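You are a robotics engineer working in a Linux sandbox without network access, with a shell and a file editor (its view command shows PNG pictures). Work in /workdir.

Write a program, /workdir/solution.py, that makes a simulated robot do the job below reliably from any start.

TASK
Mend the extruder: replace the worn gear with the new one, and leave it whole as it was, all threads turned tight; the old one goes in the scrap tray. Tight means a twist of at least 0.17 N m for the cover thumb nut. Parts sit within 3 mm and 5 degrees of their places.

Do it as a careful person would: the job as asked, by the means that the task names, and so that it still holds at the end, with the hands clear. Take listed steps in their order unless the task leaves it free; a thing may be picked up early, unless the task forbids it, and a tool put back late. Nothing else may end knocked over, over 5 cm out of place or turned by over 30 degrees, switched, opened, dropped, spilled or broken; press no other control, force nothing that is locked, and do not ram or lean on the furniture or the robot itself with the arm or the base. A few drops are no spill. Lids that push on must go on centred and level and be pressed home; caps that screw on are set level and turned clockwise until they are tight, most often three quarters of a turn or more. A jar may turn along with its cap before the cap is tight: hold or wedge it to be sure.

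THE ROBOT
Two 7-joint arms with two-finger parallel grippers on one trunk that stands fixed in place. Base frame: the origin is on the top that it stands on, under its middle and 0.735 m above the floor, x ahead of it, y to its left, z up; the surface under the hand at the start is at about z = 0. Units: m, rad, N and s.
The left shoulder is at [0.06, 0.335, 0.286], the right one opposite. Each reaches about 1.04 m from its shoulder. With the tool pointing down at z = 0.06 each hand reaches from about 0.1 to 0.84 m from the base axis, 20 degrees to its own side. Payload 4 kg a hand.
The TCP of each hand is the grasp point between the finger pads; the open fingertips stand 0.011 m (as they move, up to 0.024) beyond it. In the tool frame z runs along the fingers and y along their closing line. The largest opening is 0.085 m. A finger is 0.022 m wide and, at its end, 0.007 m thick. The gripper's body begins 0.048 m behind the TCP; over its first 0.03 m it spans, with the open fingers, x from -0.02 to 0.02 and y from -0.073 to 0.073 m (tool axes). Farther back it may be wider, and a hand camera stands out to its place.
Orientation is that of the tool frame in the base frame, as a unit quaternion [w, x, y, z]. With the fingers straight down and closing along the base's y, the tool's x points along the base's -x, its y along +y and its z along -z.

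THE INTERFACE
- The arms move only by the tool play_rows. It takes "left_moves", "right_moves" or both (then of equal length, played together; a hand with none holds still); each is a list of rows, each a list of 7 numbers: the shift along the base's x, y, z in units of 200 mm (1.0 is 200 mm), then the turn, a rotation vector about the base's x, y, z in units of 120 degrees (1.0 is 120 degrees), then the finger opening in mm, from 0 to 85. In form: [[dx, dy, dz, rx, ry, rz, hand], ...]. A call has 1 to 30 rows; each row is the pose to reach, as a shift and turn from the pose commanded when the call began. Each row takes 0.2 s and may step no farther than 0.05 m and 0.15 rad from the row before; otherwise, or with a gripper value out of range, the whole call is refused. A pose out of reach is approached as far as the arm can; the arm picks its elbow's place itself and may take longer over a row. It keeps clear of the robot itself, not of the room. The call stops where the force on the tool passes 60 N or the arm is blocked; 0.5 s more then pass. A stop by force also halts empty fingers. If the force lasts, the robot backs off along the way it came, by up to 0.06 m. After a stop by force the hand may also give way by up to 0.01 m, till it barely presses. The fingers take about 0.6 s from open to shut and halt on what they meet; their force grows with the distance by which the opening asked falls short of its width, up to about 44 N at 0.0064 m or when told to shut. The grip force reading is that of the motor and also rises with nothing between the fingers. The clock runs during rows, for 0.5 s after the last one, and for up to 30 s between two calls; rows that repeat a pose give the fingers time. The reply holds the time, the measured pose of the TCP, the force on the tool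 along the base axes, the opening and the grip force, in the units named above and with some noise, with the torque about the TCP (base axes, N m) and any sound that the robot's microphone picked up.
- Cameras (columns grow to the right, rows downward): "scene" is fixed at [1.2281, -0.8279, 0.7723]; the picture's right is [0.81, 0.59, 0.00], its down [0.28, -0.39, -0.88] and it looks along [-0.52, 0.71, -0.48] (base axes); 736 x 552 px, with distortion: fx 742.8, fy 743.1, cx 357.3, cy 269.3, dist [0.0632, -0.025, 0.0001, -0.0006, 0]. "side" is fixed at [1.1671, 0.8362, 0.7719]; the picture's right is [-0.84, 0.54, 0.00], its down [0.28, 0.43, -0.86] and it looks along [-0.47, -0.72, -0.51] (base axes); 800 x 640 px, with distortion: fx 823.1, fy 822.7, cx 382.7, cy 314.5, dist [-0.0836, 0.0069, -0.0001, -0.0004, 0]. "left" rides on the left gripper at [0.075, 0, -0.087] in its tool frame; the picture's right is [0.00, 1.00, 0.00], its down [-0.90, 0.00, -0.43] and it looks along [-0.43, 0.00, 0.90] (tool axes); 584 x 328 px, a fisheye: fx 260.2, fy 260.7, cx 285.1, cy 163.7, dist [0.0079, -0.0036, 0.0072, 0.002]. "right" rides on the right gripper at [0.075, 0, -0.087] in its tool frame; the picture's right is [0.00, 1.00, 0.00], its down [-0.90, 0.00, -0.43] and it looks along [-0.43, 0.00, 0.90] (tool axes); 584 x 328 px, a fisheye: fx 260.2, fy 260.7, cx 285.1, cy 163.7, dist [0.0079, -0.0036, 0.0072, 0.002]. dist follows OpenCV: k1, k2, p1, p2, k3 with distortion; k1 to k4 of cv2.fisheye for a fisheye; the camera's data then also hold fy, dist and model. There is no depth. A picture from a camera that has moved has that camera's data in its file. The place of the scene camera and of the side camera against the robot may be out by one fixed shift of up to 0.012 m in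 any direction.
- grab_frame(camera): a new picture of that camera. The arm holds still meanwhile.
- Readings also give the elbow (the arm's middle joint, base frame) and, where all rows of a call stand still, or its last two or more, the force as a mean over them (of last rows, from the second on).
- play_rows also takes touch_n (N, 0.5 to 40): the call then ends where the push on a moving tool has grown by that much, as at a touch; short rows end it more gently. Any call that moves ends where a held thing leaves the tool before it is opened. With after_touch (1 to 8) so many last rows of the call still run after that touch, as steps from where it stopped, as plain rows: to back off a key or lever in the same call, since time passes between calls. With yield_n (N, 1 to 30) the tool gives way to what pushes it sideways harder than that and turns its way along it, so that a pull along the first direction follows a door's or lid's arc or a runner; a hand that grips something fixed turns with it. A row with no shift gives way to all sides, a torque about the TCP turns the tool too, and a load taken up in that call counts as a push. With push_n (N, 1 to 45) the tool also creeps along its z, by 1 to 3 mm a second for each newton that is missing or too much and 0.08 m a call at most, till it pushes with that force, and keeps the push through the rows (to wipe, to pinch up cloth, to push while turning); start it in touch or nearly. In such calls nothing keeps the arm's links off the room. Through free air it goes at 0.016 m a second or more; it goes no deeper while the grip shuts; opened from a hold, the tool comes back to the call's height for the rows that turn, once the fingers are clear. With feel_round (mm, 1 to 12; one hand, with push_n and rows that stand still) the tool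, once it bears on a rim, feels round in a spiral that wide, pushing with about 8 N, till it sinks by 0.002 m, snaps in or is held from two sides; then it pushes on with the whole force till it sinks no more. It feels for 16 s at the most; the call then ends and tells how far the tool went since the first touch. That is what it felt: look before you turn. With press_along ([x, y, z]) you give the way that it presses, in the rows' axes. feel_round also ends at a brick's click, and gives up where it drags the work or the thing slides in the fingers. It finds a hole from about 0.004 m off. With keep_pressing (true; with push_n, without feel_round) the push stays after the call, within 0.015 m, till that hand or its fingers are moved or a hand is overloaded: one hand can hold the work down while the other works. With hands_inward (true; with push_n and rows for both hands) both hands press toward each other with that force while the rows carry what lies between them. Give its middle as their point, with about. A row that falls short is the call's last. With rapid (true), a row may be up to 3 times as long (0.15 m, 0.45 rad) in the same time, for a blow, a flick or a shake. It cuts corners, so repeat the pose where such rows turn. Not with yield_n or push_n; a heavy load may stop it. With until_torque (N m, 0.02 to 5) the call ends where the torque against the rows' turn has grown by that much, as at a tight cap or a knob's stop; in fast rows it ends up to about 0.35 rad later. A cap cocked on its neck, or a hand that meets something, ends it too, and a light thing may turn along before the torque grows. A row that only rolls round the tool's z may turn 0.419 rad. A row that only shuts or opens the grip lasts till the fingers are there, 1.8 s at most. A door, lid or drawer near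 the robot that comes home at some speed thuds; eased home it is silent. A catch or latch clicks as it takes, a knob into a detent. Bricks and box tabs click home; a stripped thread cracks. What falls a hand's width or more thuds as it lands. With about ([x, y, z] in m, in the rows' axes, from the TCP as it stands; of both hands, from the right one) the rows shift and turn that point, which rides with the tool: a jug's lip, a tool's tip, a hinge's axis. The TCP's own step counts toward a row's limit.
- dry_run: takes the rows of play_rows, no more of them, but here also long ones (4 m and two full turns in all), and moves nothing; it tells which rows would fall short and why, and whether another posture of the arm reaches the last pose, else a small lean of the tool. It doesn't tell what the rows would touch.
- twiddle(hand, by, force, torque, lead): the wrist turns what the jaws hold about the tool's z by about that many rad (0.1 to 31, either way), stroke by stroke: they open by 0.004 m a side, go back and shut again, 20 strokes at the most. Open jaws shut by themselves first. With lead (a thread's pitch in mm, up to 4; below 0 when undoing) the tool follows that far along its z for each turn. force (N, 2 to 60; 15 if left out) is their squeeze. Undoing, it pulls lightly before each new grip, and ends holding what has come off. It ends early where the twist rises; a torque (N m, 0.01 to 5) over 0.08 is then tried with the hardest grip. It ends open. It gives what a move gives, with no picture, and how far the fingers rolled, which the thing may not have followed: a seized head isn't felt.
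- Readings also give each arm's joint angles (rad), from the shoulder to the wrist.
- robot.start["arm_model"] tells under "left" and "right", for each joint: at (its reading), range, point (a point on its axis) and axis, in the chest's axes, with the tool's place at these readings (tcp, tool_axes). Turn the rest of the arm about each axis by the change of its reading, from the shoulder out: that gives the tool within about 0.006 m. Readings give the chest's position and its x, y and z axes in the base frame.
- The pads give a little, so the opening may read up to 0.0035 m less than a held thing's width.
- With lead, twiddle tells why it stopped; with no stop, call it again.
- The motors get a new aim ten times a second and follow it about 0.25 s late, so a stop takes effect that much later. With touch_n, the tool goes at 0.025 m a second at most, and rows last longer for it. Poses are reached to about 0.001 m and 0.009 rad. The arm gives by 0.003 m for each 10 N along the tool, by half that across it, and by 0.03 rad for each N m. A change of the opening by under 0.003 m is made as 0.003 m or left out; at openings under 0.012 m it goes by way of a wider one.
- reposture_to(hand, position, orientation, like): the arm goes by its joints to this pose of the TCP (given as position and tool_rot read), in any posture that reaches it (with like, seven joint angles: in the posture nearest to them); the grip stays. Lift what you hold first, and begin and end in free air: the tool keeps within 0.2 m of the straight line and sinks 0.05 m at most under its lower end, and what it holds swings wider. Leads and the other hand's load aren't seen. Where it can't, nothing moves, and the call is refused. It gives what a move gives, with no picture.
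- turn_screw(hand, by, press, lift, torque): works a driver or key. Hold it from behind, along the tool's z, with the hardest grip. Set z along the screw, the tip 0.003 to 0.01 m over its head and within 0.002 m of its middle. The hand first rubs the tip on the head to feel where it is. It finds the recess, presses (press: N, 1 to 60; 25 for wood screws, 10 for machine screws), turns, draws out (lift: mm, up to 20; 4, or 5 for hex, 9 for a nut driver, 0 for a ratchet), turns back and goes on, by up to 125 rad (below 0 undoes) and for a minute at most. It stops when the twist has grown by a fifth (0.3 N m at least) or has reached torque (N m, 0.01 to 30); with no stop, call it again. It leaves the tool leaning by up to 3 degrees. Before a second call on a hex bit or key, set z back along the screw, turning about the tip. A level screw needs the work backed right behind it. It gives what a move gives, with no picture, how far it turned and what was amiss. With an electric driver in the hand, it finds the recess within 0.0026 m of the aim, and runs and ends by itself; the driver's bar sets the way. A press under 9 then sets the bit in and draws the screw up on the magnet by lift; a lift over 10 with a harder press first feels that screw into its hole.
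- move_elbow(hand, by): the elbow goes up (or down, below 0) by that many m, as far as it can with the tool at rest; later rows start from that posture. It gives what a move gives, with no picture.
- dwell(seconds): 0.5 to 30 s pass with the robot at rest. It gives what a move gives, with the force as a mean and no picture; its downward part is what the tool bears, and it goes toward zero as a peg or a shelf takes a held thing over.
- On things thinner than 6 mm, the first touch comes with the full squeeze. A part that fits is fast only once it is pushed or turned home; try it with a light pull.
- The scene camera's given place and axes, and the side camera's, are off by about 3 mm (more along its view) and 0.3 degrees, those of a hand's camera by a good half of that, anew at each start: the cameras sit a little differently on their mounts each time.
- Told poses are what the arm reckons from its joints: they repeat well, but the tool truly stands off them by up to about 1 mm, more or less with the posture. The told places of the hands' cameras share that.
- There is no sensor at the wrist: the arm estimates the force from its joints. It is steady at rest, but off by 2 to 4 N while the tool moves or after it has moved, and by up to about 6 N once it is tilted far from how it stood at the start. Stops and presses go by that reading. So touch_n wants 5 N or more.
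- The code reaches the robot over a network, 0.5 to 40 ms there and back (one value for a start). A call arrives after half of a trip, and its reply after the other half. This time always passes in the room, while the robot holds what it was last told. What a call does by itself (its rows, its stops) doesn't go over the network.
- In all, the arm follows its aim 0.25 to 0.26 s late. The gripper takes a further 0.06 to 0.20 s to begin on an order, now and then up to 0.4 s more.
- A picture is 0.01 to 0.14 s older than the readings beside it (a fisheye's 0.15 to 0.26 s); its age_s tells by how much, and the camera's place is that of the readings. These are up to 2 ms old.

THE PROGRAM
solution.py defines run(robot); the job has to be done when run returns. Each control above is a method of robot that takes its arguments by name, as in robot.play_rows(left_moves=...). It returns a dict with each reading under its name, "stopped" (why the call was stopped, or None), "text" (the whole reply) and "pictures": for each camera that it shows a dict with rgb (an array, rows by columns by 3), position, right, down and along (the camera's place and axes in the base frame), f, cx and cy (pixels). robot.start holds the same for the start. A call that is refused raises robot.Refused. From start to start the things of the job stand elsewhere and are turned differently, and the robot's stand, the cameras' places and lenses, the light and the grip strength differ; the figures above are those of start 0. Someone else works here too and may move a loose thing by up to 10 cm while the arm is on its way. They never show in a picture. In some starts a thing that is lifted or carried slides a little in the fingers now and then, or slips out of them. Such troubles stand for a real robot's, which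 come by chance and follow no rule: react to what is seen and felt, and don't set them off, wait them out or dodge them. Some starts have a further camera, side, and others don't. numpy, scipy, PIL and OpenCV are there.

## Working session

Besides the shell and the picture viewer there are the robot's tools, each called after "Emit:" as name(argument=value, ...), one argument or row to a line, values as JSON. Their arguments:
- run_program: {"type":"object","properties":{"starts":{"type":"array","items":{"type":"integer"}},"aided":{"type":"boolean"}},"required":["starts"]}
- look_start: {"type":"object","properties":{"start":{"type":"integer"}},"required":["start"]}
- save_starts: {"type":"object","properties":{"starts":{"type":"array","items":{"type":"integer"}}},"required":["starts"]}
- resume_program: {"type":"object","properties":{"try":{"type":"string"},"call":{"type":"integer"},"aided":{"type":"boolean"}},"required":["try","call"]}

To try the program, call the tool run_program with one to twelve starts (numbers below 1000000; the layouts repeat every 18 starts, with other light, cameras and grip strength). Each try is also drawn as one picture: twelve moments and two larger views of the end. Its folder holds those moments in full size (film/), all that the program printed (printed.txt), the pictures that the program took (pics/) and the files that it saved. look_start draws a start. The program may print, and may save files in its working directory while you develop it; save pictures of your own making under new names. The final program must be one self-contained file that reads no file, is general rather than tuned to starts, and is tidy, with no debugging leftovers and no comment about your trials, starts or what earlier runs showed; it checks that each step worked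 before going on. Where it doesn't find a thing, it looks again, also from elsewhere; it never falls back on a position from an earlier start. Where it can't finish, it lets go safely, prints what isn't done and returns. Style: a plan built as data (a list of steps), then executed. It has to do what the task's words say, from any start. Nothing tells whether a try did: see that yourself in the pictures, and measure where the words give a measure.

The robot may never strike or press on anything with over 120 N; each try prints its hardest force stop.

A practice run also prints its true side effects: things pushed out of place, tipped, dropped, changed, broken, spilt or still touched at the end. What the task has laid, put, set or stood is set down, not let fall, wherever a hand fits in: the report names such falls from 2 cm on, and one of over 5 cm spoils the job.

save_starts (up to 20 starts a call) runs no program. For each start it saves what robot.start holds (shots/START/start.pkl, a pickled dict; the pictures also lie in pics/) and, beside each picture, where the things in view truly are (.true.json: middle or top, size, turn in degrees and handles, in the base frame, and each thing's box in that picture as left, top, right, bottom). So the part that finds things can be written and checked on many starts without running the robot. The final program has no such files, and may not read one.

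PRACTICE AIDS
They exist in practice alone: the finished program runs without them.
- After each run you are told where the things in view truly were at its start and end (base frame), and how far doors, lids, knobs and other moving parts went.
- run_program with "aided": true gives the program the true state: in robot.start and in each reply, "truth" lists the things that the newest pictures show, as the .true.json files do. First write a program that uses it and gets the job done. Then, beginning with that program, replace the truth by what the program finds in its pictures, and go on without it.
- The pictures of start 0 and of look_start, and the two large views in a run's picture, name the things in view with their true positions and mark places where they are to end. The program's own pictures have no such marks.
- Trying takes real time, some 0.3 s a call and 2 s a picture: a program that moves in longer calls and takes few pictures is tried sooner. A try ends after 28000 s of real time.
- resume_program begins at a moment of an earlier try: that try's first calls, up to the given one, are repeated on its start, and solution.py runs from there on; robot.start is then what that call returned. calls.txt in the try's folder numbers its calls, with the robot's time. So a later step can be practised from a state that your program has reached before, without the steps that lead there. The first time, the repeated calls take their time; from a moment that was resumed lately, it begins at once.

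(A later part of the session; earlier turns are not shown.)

```bash
cd /workdir; ls; cat build.sh; wc -l src/*; cat src/a_head.py src/b_parts.py
```

```text
__pycache__
build.sh
dev
pics
runs
shots
solution.py
src
start0
v
#!/bin/bash
cd /workdir; cat src/a_head.py src/b_parts.py src/c_view.py src/d_arm.py src/e_job.py > solution.py
[ "$1" = dev ] && cat src/z_dev.py >> solution.py
python3 -m py_compile solution.py && wc -l solution.py
  110 src/a_head.py
   97 src/b_parts.py
  156 src/c_view.py
  210 src/d_arm.py
  540 src/e_job.py
   61 src/z_dev.py
 1174 total
"""Mend the extruder: strip it, scrap the worn gear, fit the new one and build it up again.

Every frame used here has z up. A part's frame lies in the middle of its underside. A hand's
frame lies at its TCP, with y along the closing line and the camera on its -x side. The
extruder's frame lies on the table under the gear shaft, with y along the cover and x along
the idler's handle.
"""
from dataclasses import dataclass
from itertools import islice

import cv2
import numpy as np
from scipy.ndimage import map_coordinates
from scipy.optimize import differential_evolution
from scipy.spatial.transform import Rotation

MM = 0.001
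DEG = np.pi / 180
UP = np.array([0.0, 0.0, 1.0])


# ---------------------------------------------------------------- geometry

def turn(vector):
    return Rotation.from_rotvec(vector).as_matrix()


def wrap(angle, period=2 * np.pi):
    return (angle + period / 2) % period - period / 2


@dataclass
class Pose:
    p: np.ndarray
    R: np.ndarray

    def __matmul__(self, other):
        return Pose(self.place(other.p), self.R @ other.R)

    def place(self, points):
        return points @ self.R.T + self.p

    def inverse(self):
        return Pose(-self.R.T @ self.p, self.R.T)

    def raised(self, height):
        return Pose(self.p + height * UP, self.R)

    def at_height(self, z):
        return self.raised(z - self.p[2])

    def levelled(self):
        return upright(*self.p, self.yaw)

    def apart(self, other):
        """The level distance to another pose."""
        return np.hypot(*(self.p - other.p)[:2])

    @property
    def yaw(self):
        return np.arctan2(self.R[1, 0] - self.R[0, 1], self.R[0, 0] + self.R[1, 1])

    @property
    def tilt(self):
        return np.arccos(np.clip(self.R[2, 2], -1, 1))


def upright(x=0.0, y=0.0, z=0.0, yaw=0.0):
    return Pose(np.array([x, y, z], float), turn(yaw * UP))


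@dataclass
class Rim:
    """An upright wall of a part, as points with normals that lead out of the material."""
    points: np.ndarray
    normals: np.ndarray
    low: float
    high: float


def round_rim(radius, low, high, at=(0, 0), hole=False):
    """A circle, given in mm."""
    count = 4 * int(np.clip(radius, 6, 12))
    angles = (np.arange(count) + 0.5) * 2 * np.pi / count
    normals = np.c_[np.cos(angles), np.sin(angles)]
    return Rim((at + radius * normals) * MM, -normals if hole else normals, low * MM, high * MM)


def straight_rim(sides, low, high):
    """Sides (x0, y0, x1, y1) that have the material on their left, given in mm."""
    points, normals = [], []
    for side in np.array(sides, float):
        along = side[2:] - side[:2]
        length = np.hypot(*along)
        count = int(np.ceil(length / 3))
        points += [side[:2] + along * (i + 0.5) / count for i in range(count)]
        normals += [[along[1] / length, -along[0] / length]] * count
    return Rim(np.array(points) * MM, np.array(normals), low * MM, high * MM)


def box_rim(half_x, half_y, corner, low, high):
    """A rectangle with round corners, given in mm."""
    x, y = half_x - corner, half_y - corner
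    sides = straight_rim([(half_x, -y, half_x, y), (x, half_y, -x, half_y),
                          (-half_x, y, -half_x, -y), (-x, -half_y, x, -half_y)], low, high)
    arcs = round_rim(corner, low, high)
    corners = arcs.points + np.sign(arcs.normals) * [x * MM, y * MM]
    return Rim(np.r_[sides.points, corners], np.r_[sides.normals, arcs.normals],
               sides.low, sides.high)

# ---------------------------------------------------------------- the things of the job

WIDEST = 85 * MM


@dataclass(eq=False)
class Grasp:
    """A way to hold a part: the hand's pose in the part's frame and the width between the pads."""
    hand: Pose
    width: float

    @property
    def opening(self):
        return min(self.width + 14 * MM, WIDEST)


def grasp_at(x, y, z, width, yaw=-90):
    """A grasp, given in mm and degrees."""
    return Grasp(upright(x * MM, y * MM, z * MM, yaw * DEG), width * MM)


@dataclass(eq=False)
class Kind:
    """What a thing looks like and how it is held."""
    outline: Rim
    details: list               # the rims by which its pose is measured
    height: float
    hue: float = None           # None for dark things
    saturation: tuple = (0.3, 1.0)
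    period: float = 0.0         # the turn after which it looks the same, 0 if round
    teeth: int = 0
    grasps: tuple = ()          # the one for fitting it, then others for getting it out of a corner
    lead_in: float = 0.0        # how far it slides down its shaft, pins or studs


def gear_kind(hue, saturation):
    hub = [round_rim(7.7, 25, 25), round_rim(4.46, 25, 25, hole=True)]
    return Kind(round_rim(19, 0, 8), hub, 25 * MM, hue, saturation, teeth=20,
                grasps=(grasp_at(0, 0, 34.5, 16),), lead_in=37 * MM)


NEW_GEAR = gear_kind(43 * DEG, (0.5, 1.0))
WORN_GEAR = gear_kind(26 * DEG, (0.15, 0.5))
NUT = Kind(round_rim(12.2, 0, 14), [round_rim(11.9, 0.5, 14), round_rim(3, 14, 14)], 14 * MM,
           grasps=(grasp_at(0, 0, 25.5, 24.6),), lead_in=7 * MM)
BEARING = Kind(round_rim(13, 0, 9), [round_rim(12.5, 9, 9), round_rim(6.2, 9, 9, hole=True)],
               9 * MM, grasps=(grasp_at(0, 0, 24.5, 28),), lead_in=13 * MM)
COVER_RIMS = [box_rim(24, 62, 11, 0, 6), round_rim(14.4, 0, 6, hole=True),
              round_rim(7.9, 0, 6, (0, -30.9), hole=True),
              round_rim(7.9, 0, 6, (0, 30.9), hole=True)]
COVER = Kind(COVER_RIMS[0], COVER_RIMS, 6 * MM, 182 * DEG, period=np.pi, lead_in=14 * MM,
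             grasps=(grasp_at(0, 0, 16.5, 48), grasp_at(0, 38, 16.5, 48),
                     grasp_at(16.6, 0, 24, 14.7)))
IDLER_RIMS = [straight_rim([(-27, -6, -6, -6), (6, -6, 26, -6), (27, -4, 46, -4), (46, -3, 46, 3),
                            (46, 4, 27, 4), (26, 6, -27, 6), (-27, 5, -27, -5)], 0, 11),
              round_rim(3, 11, 11, (-21, 0), hole=True), round_rim(3, 11, 11, (21, 0), hole=True)]
IDLER = Kind(IDLER_RIMS[0], IDLER_RIMS, 11 * MM, 2 * DEG, period=2 * np.pi, lead_in=15 * MM,
             grasps=(grasp_at(9.5, 0, 16.5, 73), grasp_at(20, 0, 26, 12, yaw=0),
                     grasp_at(-20, 0, 26, 12, yaw=0)))
TRAY_RIM = box_rim(50, 42.5, 6, 0, 24)
TRAY = Kind(TRAY_RIM, [TRAY_RIM], 24 * MM, 2 * DEG, period=np.pi)
TRAY_FLOOR = 4 * MM
PITCH = 1 * MM


@dataclass(eq=False)
class Thing:
    """A thing of the job, and what is known of it."""
    name: str
    kind: Kind
    seat: Pose = None           # its place in the extruder's frame
    seated: bool = False
    pose: Pose = None           # where it was last seen or left, in the base frame
    lost: bool = False          # it has to be looked for, near that pose first
    undone: float = 0.0         # of a nut: how far it has been turned back, at most


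def job_things():
    return {thing.name: thing for thing in [
        Thing("first nut", NUT, upright(0, -0.052, 0.101), seated=True),
        Thing("second nut", NUT, upright(0, 0.052, 0.101), seated=True),
        Thing("cover", COVER, upright(0, 0, 0.095), seated=True),
        Thing("bearing", BEARING, upright(0, 0, 0.094), seated=True),
        Thing("idler", IDLER, upright(0, 0.0263, 0.080), seated=True),
        Thing("worn gear", WORN_GEAR, upright(0, 0, 0.069), seated=True),
        Thing("new gear", NEW_GEAR, upright(0, 0, 0.069)),
        Thing("tray", TRAY)]}


# The service board and what is fixed to it, in the extruder's frame. A block is given as x, y,
# half its length in x, half its length in y and the height of its top.
BOARD_TOP = 0.011
BOARD_HALF = np.array([0.15, 0.30])
EXTRUDER_BLOCKS = [(0, 0, 0.042, 0.072, 0.020), (0, 0, 0.028, 0.066, 0.110)]
REST_BLOCKS = [(-0.108, -0.117, 0.014, 0.004, 0.020), (-0.108, -0.199, 0.014, 0.004, 0.020),
               (-0.031, -0.124, 0.007, 0.007, 0.040)]
COVER_REST = upright(-0.108, -0.158, 0.020)
```

```bash
cd /workdir; cat src/c_view.py
```

```text
# ---------------------------------------------------------------- seeing

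def ramp(value, zero, one):
    return np.clip((value - zero) / (one - zero), 0, 1)


class View:
    """One picture, and the finding of known things in it."""

    def __init__(self, picture, white=1.0, shift=0.0):
        self.data = picture
        self.rgb = picture["rgb"].astype(np.float32) / np.float32(white)
        self.position = np.array(picture["position"]) + shift
        self.axes = np.stack([picture["right"], picture["down"], picture["along"]], axis=1)

    def pixels(self, points):
        x, y, z = np.moveaxis((points - self.position) @ self.axes, -1, 0)
        k = self.data["dist"]
        if self.data["model"] == "fisheye":
            radius = np.hypot(x, y) + 1e-9
            angle = np.arctan2(radius, z)
            scale = angle * np.polyval([k[3], k[2], k[1], k[0], 1], angle ** 2) / radius
            u, v = x * scale, y * scale
        else:
            x, y = x / z, y / z
            r2 = x * x + y * y
            scale = np.polyval([k[4], k[1], k[0], 1], np.minimum(r2, 1))
            u = x * scale + 2 * k[2] * x * y + k[3] * (r2 + 2 * x * x)
            v = y * scale + 2 * k[3] * x * y + k[2] * (r2 + 2 * y * y)
        return self.data["f"] * u + self.data["cx"], self.data["fy"] * v + self.data["cy"]

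    def sample(self, image, points):
        u, v = self.pixels(points)
        return map_coordinates(image, [v, u], order=1, cval=0.0)

    def grey_of(self, points):
        """The colour in which this camera shows the grey surface at these points."""
        colours = np.stack([self.sample(self.rgb[..., i], points) for i in range(3)], axis=1)
        top = colours.max(axis=1)
        plain = (top > 0) & (top - colours.min(axis=1) < 0.25 * top)
        colours, top = colours[plain], top[plain]
        return np.median(colours[top >= np.median(top)], axis=0) if len(top) > 10 else None

    def cues(self, kind):
        """Two images: how like the thing each pixel is, and a linear one for exact edges."""
        red, green, blue = np.moveaxis(self.rgb, -1, 0)
        bright = self.rgb.max(axis=-1)
        if kind.hue is None:
            return np.clip(-np.log(bright + 0.02) / 0.6, -0.5, 2.5), np.clip(1 - bright, -0.2, 1)
        chroma = (red - (green + blue) / 2 + 0.866j * (green - blue)) * np.exp(-1j * kind.hue)
        saturation = np.abs(chroma) / (bright + 0.05 * bright.mean())
        low, high = kind.saturation
        like = (ramp(np.abs(np.angle(chroma)), 20 * DEG, 12 * DEG)
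                * ramp(saturation, 0.7 * low, 1.2 * low) * ramp(saturation, high + 0.1, high))
        return like, np.maximum(chroma.real - 0.6 * np.abs(chroma.imag), 0)

    def wall_seen(self, rim, pose):
        """How wide the wall looks at each point of a rim; below 0 where it faces away."""
        eye = pose.inverse().place(self.position)
        return ((eye[:2] - rim.points) * rim.normals).sum(axis=1) / eye[2] * (rim.high - rim.low)

    def outline_pairs(self, kind, pose):
        """Points just inside the thing's outline, and their partners just outside it."""
        rim = kind.outline
        gap = (5 if kind.teeth else 2.5) * MM
        outer_z = np.where(self.wall_seen(rim, pose) > 0, rim.low, rim.high)
        return (np.c_[rim.points - gap * rim.normals, np.full(len(outer_z), rim.high)],
                np.c_[rim.points + gap * rim.normals, outer_z])

    def edge_pairs(self, kind, pose):
        """Close pairs of points that straddle each visible edge of the thing."""
        inner, outer = [], []
        for rim in kind.details:
            wall = self.wall_seen(rim, pose)
            wide = wall > 3 * MM
            for z, seen in ((rim.high, wide | (wall < 0.3 * MM)), (rim.low, wide)):
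                points, normals = rim.points[seen], rim.normals[seen]
                for gap in (0.4 * MM, 1.0 * MM):
                    inner.append(np.c_[points - gap * normals, np.full(len(points), z)])
                    outer.append(np.c_[points + gap * normals, np.full(len(points), z)])
        return np.concatenate(inner), np.concatenate(outer)

    def match(self, kind, pose):
        """How well the thing's outline stands out at this pose, nearly all the way round."""
        like = self.cues(kind)[0]
        inner, outer = (self.sample(like, pose.place(p)) for p in self.outline_pairs(kind, pose))
        return np.percentile(inner - outer, 30)

    def fit(self, kind, guess, leeway, axes=np.eye(3)):
        """The best pose within leeway (x, y, z, then turns about them) of the guess."""
        image = self.cues(kind)[1]
        pairs = np.stack(self.edge_pairs(kind, guess)) @ guess.R.T
        free = np.flatnonzero(leeway)

        def spread(values):
            change = np.zeros((values.shape[1], 6))
            change[:, free] = values.T * np.array(leeway)[free]
            return guess.p + change[:, :3] @ axes.T, turn(change[:, 3:] @ axes.T)

        def cost(values):
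            places, turns = spread(values)
            points = pairs[:, None] @ turns.transpose(0, 2, 1) + places[:, None]
            inner, outer = self.sample(image, points)
            return -np.maximum(inner - outer, 0).mean(axis=1) * (1 - 0.02 * (values ** 2).sum(axis=0))

        best = differential_evolution(cost, [(-1, 1)] * len(free), popsize=12, maxiter=80,
                                      tol=5e-4, recombination=0.9, seed=0, polish=False,
                                      x0=np.zeros(len(free)), vectorized=True,
                                      updating="deferred")
        places, turns = spread(best.x[:, None])
        pose = Pose(places[0], turns[0] @ guess.R)
        return pose @ upright(yaw=self.tooth_angle(kind, pose)) if kind.teeth else pose

    def tooth_angle(self, kind, pose):
        """The turn from the x axis of a gear's pose to its nearest tooth."""
        angles = np.arange(360) * DEG
        ring = np.c_[np.cos(angles), np.sin(angles), np.zeros(360)] * 19.5 * MM + 2.5 * MM * UP
        like = self.sample(self.cues(kind)[1], pose.place(ring))
        return np.angle(like @ np.exp(1j * kind.teeth * angles)) / kind.teeth

    def candidates(self, kind, centre, reach):
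        """Rough poses of the thing, upright at the height of centre and within reach of it."""
        cell = 2 * MM
        rim, like = kind.outline, self.cues(kind)[0]
        size = int(np.hypot(*rim.points.T).max() / cell) + 6
        half = (np.array(reach) / cell).astype(int) + size
        grid = np.moveaxis(np.mgrid[-half[0]:half[0] + 1, -half[1]:half[1] + 1], 0, -1) * cell
        planes = [np.dstack([grid, np.full(grid.shape[:2], z)]) for z in (rim.low, rim.high)]
        planes = planes[1:] if kind is BEARING else planes
        plan = np.min([self.sample(like, centre.place(plane)) for plane in planes], axis=0)
        yaws = np.arange(-0.5 * kind.period, 0.5 * kind.period, 7.5 * DEG) if kind.period else [0]
        scores = []
        for yaw in yaws:
            kernel = np.zeros((2 * size + 1, 2 * size + 1), np.float32)
            for gap in (-4 * MM, -2.5 * MM, 3 * MM, 5 * MM):
                points = (rim.points + gap * rim.normals) @ turn(yaw * UP)[:2, :2].T
                cells = np.round(points / cell).astype(int) + size
                np.add.at(kernel, tuple(cells.T), -np.sign(gap) / (2 * len(points)))
            scores.append(cv2.filter2D(plan, -1, kernel)[size:-size, size:-size])
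        score, which = np.max(scores, axis=0), np.argmax(scores, axis=0)
        peaks = np.argwhere(score >= np.maximum(cv2.dilate(score, np.ones((11, 11))), 0.25))
        peaks = peaks[np.argsort(-score[tuple(peaks.T)])]
        return [centre @ upright(*grid[i + size, j + size], 0, yaws[which[i, j]]) for i, j in peaks]

    def find(self, kind, centre, reach, possible=lambda pose: True):
        """The possible pose near centre at which the thing is seen most clearly, or None."""
        rough = filter(possible, self.candidates(kind, centre, reach))
        leeway = [5 * MM, 5 * MM, 0, 0, 0, 6 * DEG if kind.period else 0]
        poses = [self.fit(kind, pose, leeway) for pose in islice(rough, 4)]
        best = max(poses, key=lambda pose: self.match(kind, pose), default=None)
        return best if best is not None and self.match(kind, best) > 0.33 else None

    def clear_of_fingers(self, pose):
        """Whether a hand camera shows this place above the dark fingers."""
        return self.pixels(pose.p)[1] < self.data["cy"] + 0.04 * self.data["fy"]
```

```bash
cd /workdir; cat src/d_arm.py
```

```text
# ---------------------------------------------------------------- moving

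class Setback(Exception):
    """A step did not work out and has to be tried again."""


FINGERS_DOWN = np.diag([-1.0, 1.0, -1.0])
TRAVEL_HEIGHT = 0.168
WAITING_HEIGHT = 0.35
REACH = 0.675
WRIST_RANGE = 2.55
ELBOW_UP = [0.0, 0.2, 0.0, 1.6, 0.0, 1.3, 1.5]      # joint angles that are far from all limits


def finger_length(opening):
    """How far the fingertips stand below the TCP."""
    return 23.4 * MM - 12.4 * MM * ((opening - 12 * MM) / (73 * MM)) ** 2


def gripper_shape(opening):
    """Points on the underside of the fingers, links, body and camera, and on its line of sight."""
    half, tips = opening / 2, -finger_length(opening) - 2 * MM
    sides = [(0.011, half, tips), (0.011, half + 0.013, tips), (0.014, half + 0.022, 0.005),
             (0.020, half + 0.032, 0.028), (0.030, 0.030, 0.080), (0.065, 0.020, 0.078)]
    points = [(x * i, y * j, z) for x, y, z in sides for i in (-1, 0, 1) for j in (-1, 1)]
    camera = [(-0.097, -0.02, 0.080), (-0.097, 0.02, 0.080), (-0.025, 0, 0.03), (-0.04, 0, 0.06)]
    return np.array(points + camera)


class Arm:
    """One arm, moved by absolute poses of its hand."""

    def __init__(self, robot, side, readings):
        self.robot, self.side, self.readings = robot, side, readings
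        model = readings["arm_model"][side]
        self.shoulder = np.add(readings["chest position"], model["point"][1])
        self.wrist_sense = -np.sign(np.dot(model["axis"][6], model["tool_axes"][2]))
        self.easy_yaw = np.sign(self.shoulder[1]) * 90 * DEG    # the camera toward the other arm
        self.camera_shift = np.zeros(3)
        self.cramped = False    # a joint has come to its end
        self.held = None        # the thing in the fingers
        self.grasp = None       # how it was taken
        self.grip = None        # its pose in the hand's frame
        self.jaws = min(self.opening, WIDEST)
        self.aim, self.landings = self.pose, 1

    @property
    def pose(self):
        w, x, y, z = self.readings[self.side + "_tool_rot"]
        return Pose(np.array(self.readings[self.side + "_position"]),
                    Rotation.from_quat([x, y, z, w]).as_matrix() @ FINGERS_DOWN)

    @property
    def opening(self):
        return self.readings[self.side + "_opening"]

    @property
    def wrist(self):
        """The last joint's angle, counted anticlockwise from above."""
        return self.wrist_sense * self.readings[self.side + "_joint angles"][6]

    @property
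    def waiting_pose(self):
        return upright(0.43, 1.1 * self.shoulder[1], WAITING_HEIGHT, self.easy_yaw)

    def reaches(self, pose, margin=0.0):
        return np.hypot(*(pose.p - self.shoulder)[:2]) <= REACH - margin

    def wrist_for(self, pose):
        """About where the wrist would stand with the hand at this pose."""
        here, there = self.aim.p - self.shoulder, pose.p - self.shoulder
        swing = np.arctan2(there[1], there[0]) - np.arctan2(here[1], here[0])
        return wrap(self.wrist + pose.yaw - self.aim.yaw - swing)

    def strain(self, pose):
        """How awkward this pose of the hand is."""
        return abs(wrap(pose.yaw - self.easy_yaw)) + 10 * max(abs(self.wrist_for(pose)) - 2.3, 0)

    def call(self, control, **arguments):
        reply = getattr(self.robot, control)(**arguments)
        self.readings.update(reply)
        return reply

    def play(self, steps, **options):
        """Plays rows of (shift, rotation vector, opening) and returns why they stopped."""
        rows = [[*map(float, shift / 0.2), *map(float, spin / (120 * DEG)), float(jaws / MM)]
                for shift, spin, jaws in steps]
        reply = self.call("play_rows", **{self.side + "_moves": rows}, **options)
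        shift, spin, self.jaws = steps[-1]
        self.cramped = "out of reach" in reply["text"]
        if reply["stopped"] and "touch_n" in options and not spin.any():
            part = (self.pose.p - self.aim.p) @ shift / (shift @ shift)
            self.aim = Pose(self.aim.p + part * shift, self.aim.R)
        elif reply["stopped"] or self.cramped:
            self.aim, self.landings = self.pose, 1
        else:
            self.aim = Pose(self.aim.p + shift, turn(spin) @ self.aim.R)
        if self.held and self.opening < 0.6 * self.grasp.width:
            thing, self.held = self.held, None
            thing.pose, thing.seated, thing.lost = self.pose @ self.grip, False, True
            raise Setback(f"the {thing.name} slipped out of the fingers")
        if self.cramped:
            raise Setback(f"the {self.side} hand could not reach its aim")
        return reply["stopped"]

    def move(self, target, step=0.04, **options):
        """A straight move that ends at rest. Returns why it stopped early, if it did."""
        while True:
            shift = target.p - self.aim.p
            spin = Rotation.from_matrix(target.R @ self.aim.R.T).as_rotvec()
            if "touch_n" in options and np.linalg.norm(spin) < 0.01:
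                spin = np.zeros(3)
            count = int(np.ceil(max(np.linalg.norm(shift) / step, np.linalg.norm(spin) / 0.14, 1)))
            parts = [min(i / count, 1) for i in range(1, min(count + 1, 30) + 1)]
            stopped = self.play([(shift * t, spin * t, self.jaws) for t in parts], **options)
            if stopped or parts[-1] == 1:
                return stopped

    def glide(self, target):
        """A move through free air. Each landing tells a little better where the arm aims."""
        if self.move(target):
            raise Setback(f"the {self.side} hand met something on its way")
        error = self.pose.p - self.aim.p
        self.landings = 1 if np.linalg.norm(error) > 2 * MM else min(self.landings + 1, 4)
        spin = Rotation.from_matrix(self.pose.R @ self.aim.R.T).as_rotvec()
        self.aim = Pose(self.aim.p + error / self.landings, turn(spin / self.landings) @ self.aim.R)

    def roll(self, angle, jaws=None, at=None, **options):
        """Sets the fingers, rights the hand at a place close by, then rolls it about its axis."""
        jaws = self.jaws if jaws is None else jaws
        hand = self.aim if at is None else upright(*at.p, self.aim.yaw)
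        count, still = int(np.ceil(abs(angle) / 0.4)), np.zeros(3)
        if at is not None:
            self.jaws = jaws
            self.play([(still, still, jaws)])
            self.move(hand)
        steps = [(still, hand.R[:, 2] * angle * i / max(count, 1), jaws) for i in range(count + 1)]
        return self.play(steps, **options)

    def set_jaws(self, opening):
        self.play([(np.zeros(3), np.zeros(3), opening)] * 2)

    def close_on(self, grasp):
        """Shuts the fingers and tells whether they found what the grasp is meant for."""
        self.set_jaws(0)
        return abs(self.opening - grasp.width) < 2.5 * MM

    def let_go(self):
        self.held = None
        self.set_jaws(self.grasp.opening)

    def rise(self, height=TRAVEL_HEIGHT):
        if self.aim.p[2] < height - 2 * MM:
            self.glide(self.aim.levelled().at_height(height))

    def travel(self, target, jaws=None):
        """Up, across and down to the target, turning the way that the wrist allows."""
        far = self.aim.apart(target) > 8 * MM or abs(wrap(target.yaw - self.aim.yaw)) > 15 * DEG
        if far:
            self.rise()
        self.jaws = self.jaws if jaws is None else jaws
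        if far:
            roll = self.wrist_for(target) - self.wrist
            if abs(roll) > 1.2 and self.roll(roll):
                raise Setback(f"the {self.side} hand met something on its way")
            if target.p[2] < TRAVEL_HEIGHT - 2 * MM:
                self.glide(target.at_height(TRAVEL_HEIGHT))
        self.glide(target)

    def stand_by(self):
        if self.aim.apart(self.waiting_pose) > 0.02:
            self.travel(self.waiting_pose)

    def unwind(self):
        """Goes to the waiting pose by the joints, into a posture that leaves them all room."""
        self.cramped = False
        self.rise(WAITING_HEIGHT - 0.03)
        x, y, z, w = Rotation.from_matrix(self.waiting_pose.R @ FINGERS_DOWN).as_quat().tolist()
        self.call("reposture_to", hand=self.side, position=self.waiting_pose.p.tolist(),
                  orientation=[w, x, y, z], like=ELBOW_UP)
        self.aim, self.landings = self.pose, 1

    def feel_down(self, target, beyond, force, gently_from=10 * MM):
        """Sinks to the target or a little beyond, by touch. Returns how far above it that ended."""
        for _ in range(3):
            before, stopped = self.pose.p[2], None
            if before - target.p[2] > gently_from + 5 * MM:
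                stopped = self.move(target.raised(gently_from), 5 * MM, touch_n=force)
            if not stopped and self.aim.p[2] - target.p[2] + beyond > 0.1 * MM:
                stopped = self.move(target.raised(-beyond), 2 * MM, touch_n=force)
            if not stopped or self.pose.p[2] - target.p[2] < 2 * MM or before - self.pose.p[2] < MM:
                break
        return self.pose.p[2] - target.p[2]

    def relax(self):
        """Takes the sideways strain off something that the fingers hold in its seat."""
        strain = (self.pose.p - self.aim.p) * [1, 1, 0]
        if np.linalg.norm(strain) > 0.5 * MM:
            self.move(Pose(self.aim.p + 1.3 * strain, self.aim.R))

    def tug(self):
        """Pulls lightly on the nut in the fingers and tells whether it came along."""
        start, height = self.aim, self.pose.p[2]
        self.move(start.raised(5 * MM), 2.5 * MM)
        if self.pose.p[2] - height > 3.6 * MM:
            return True
        self.move(start, 5 * MM)
        return False
```

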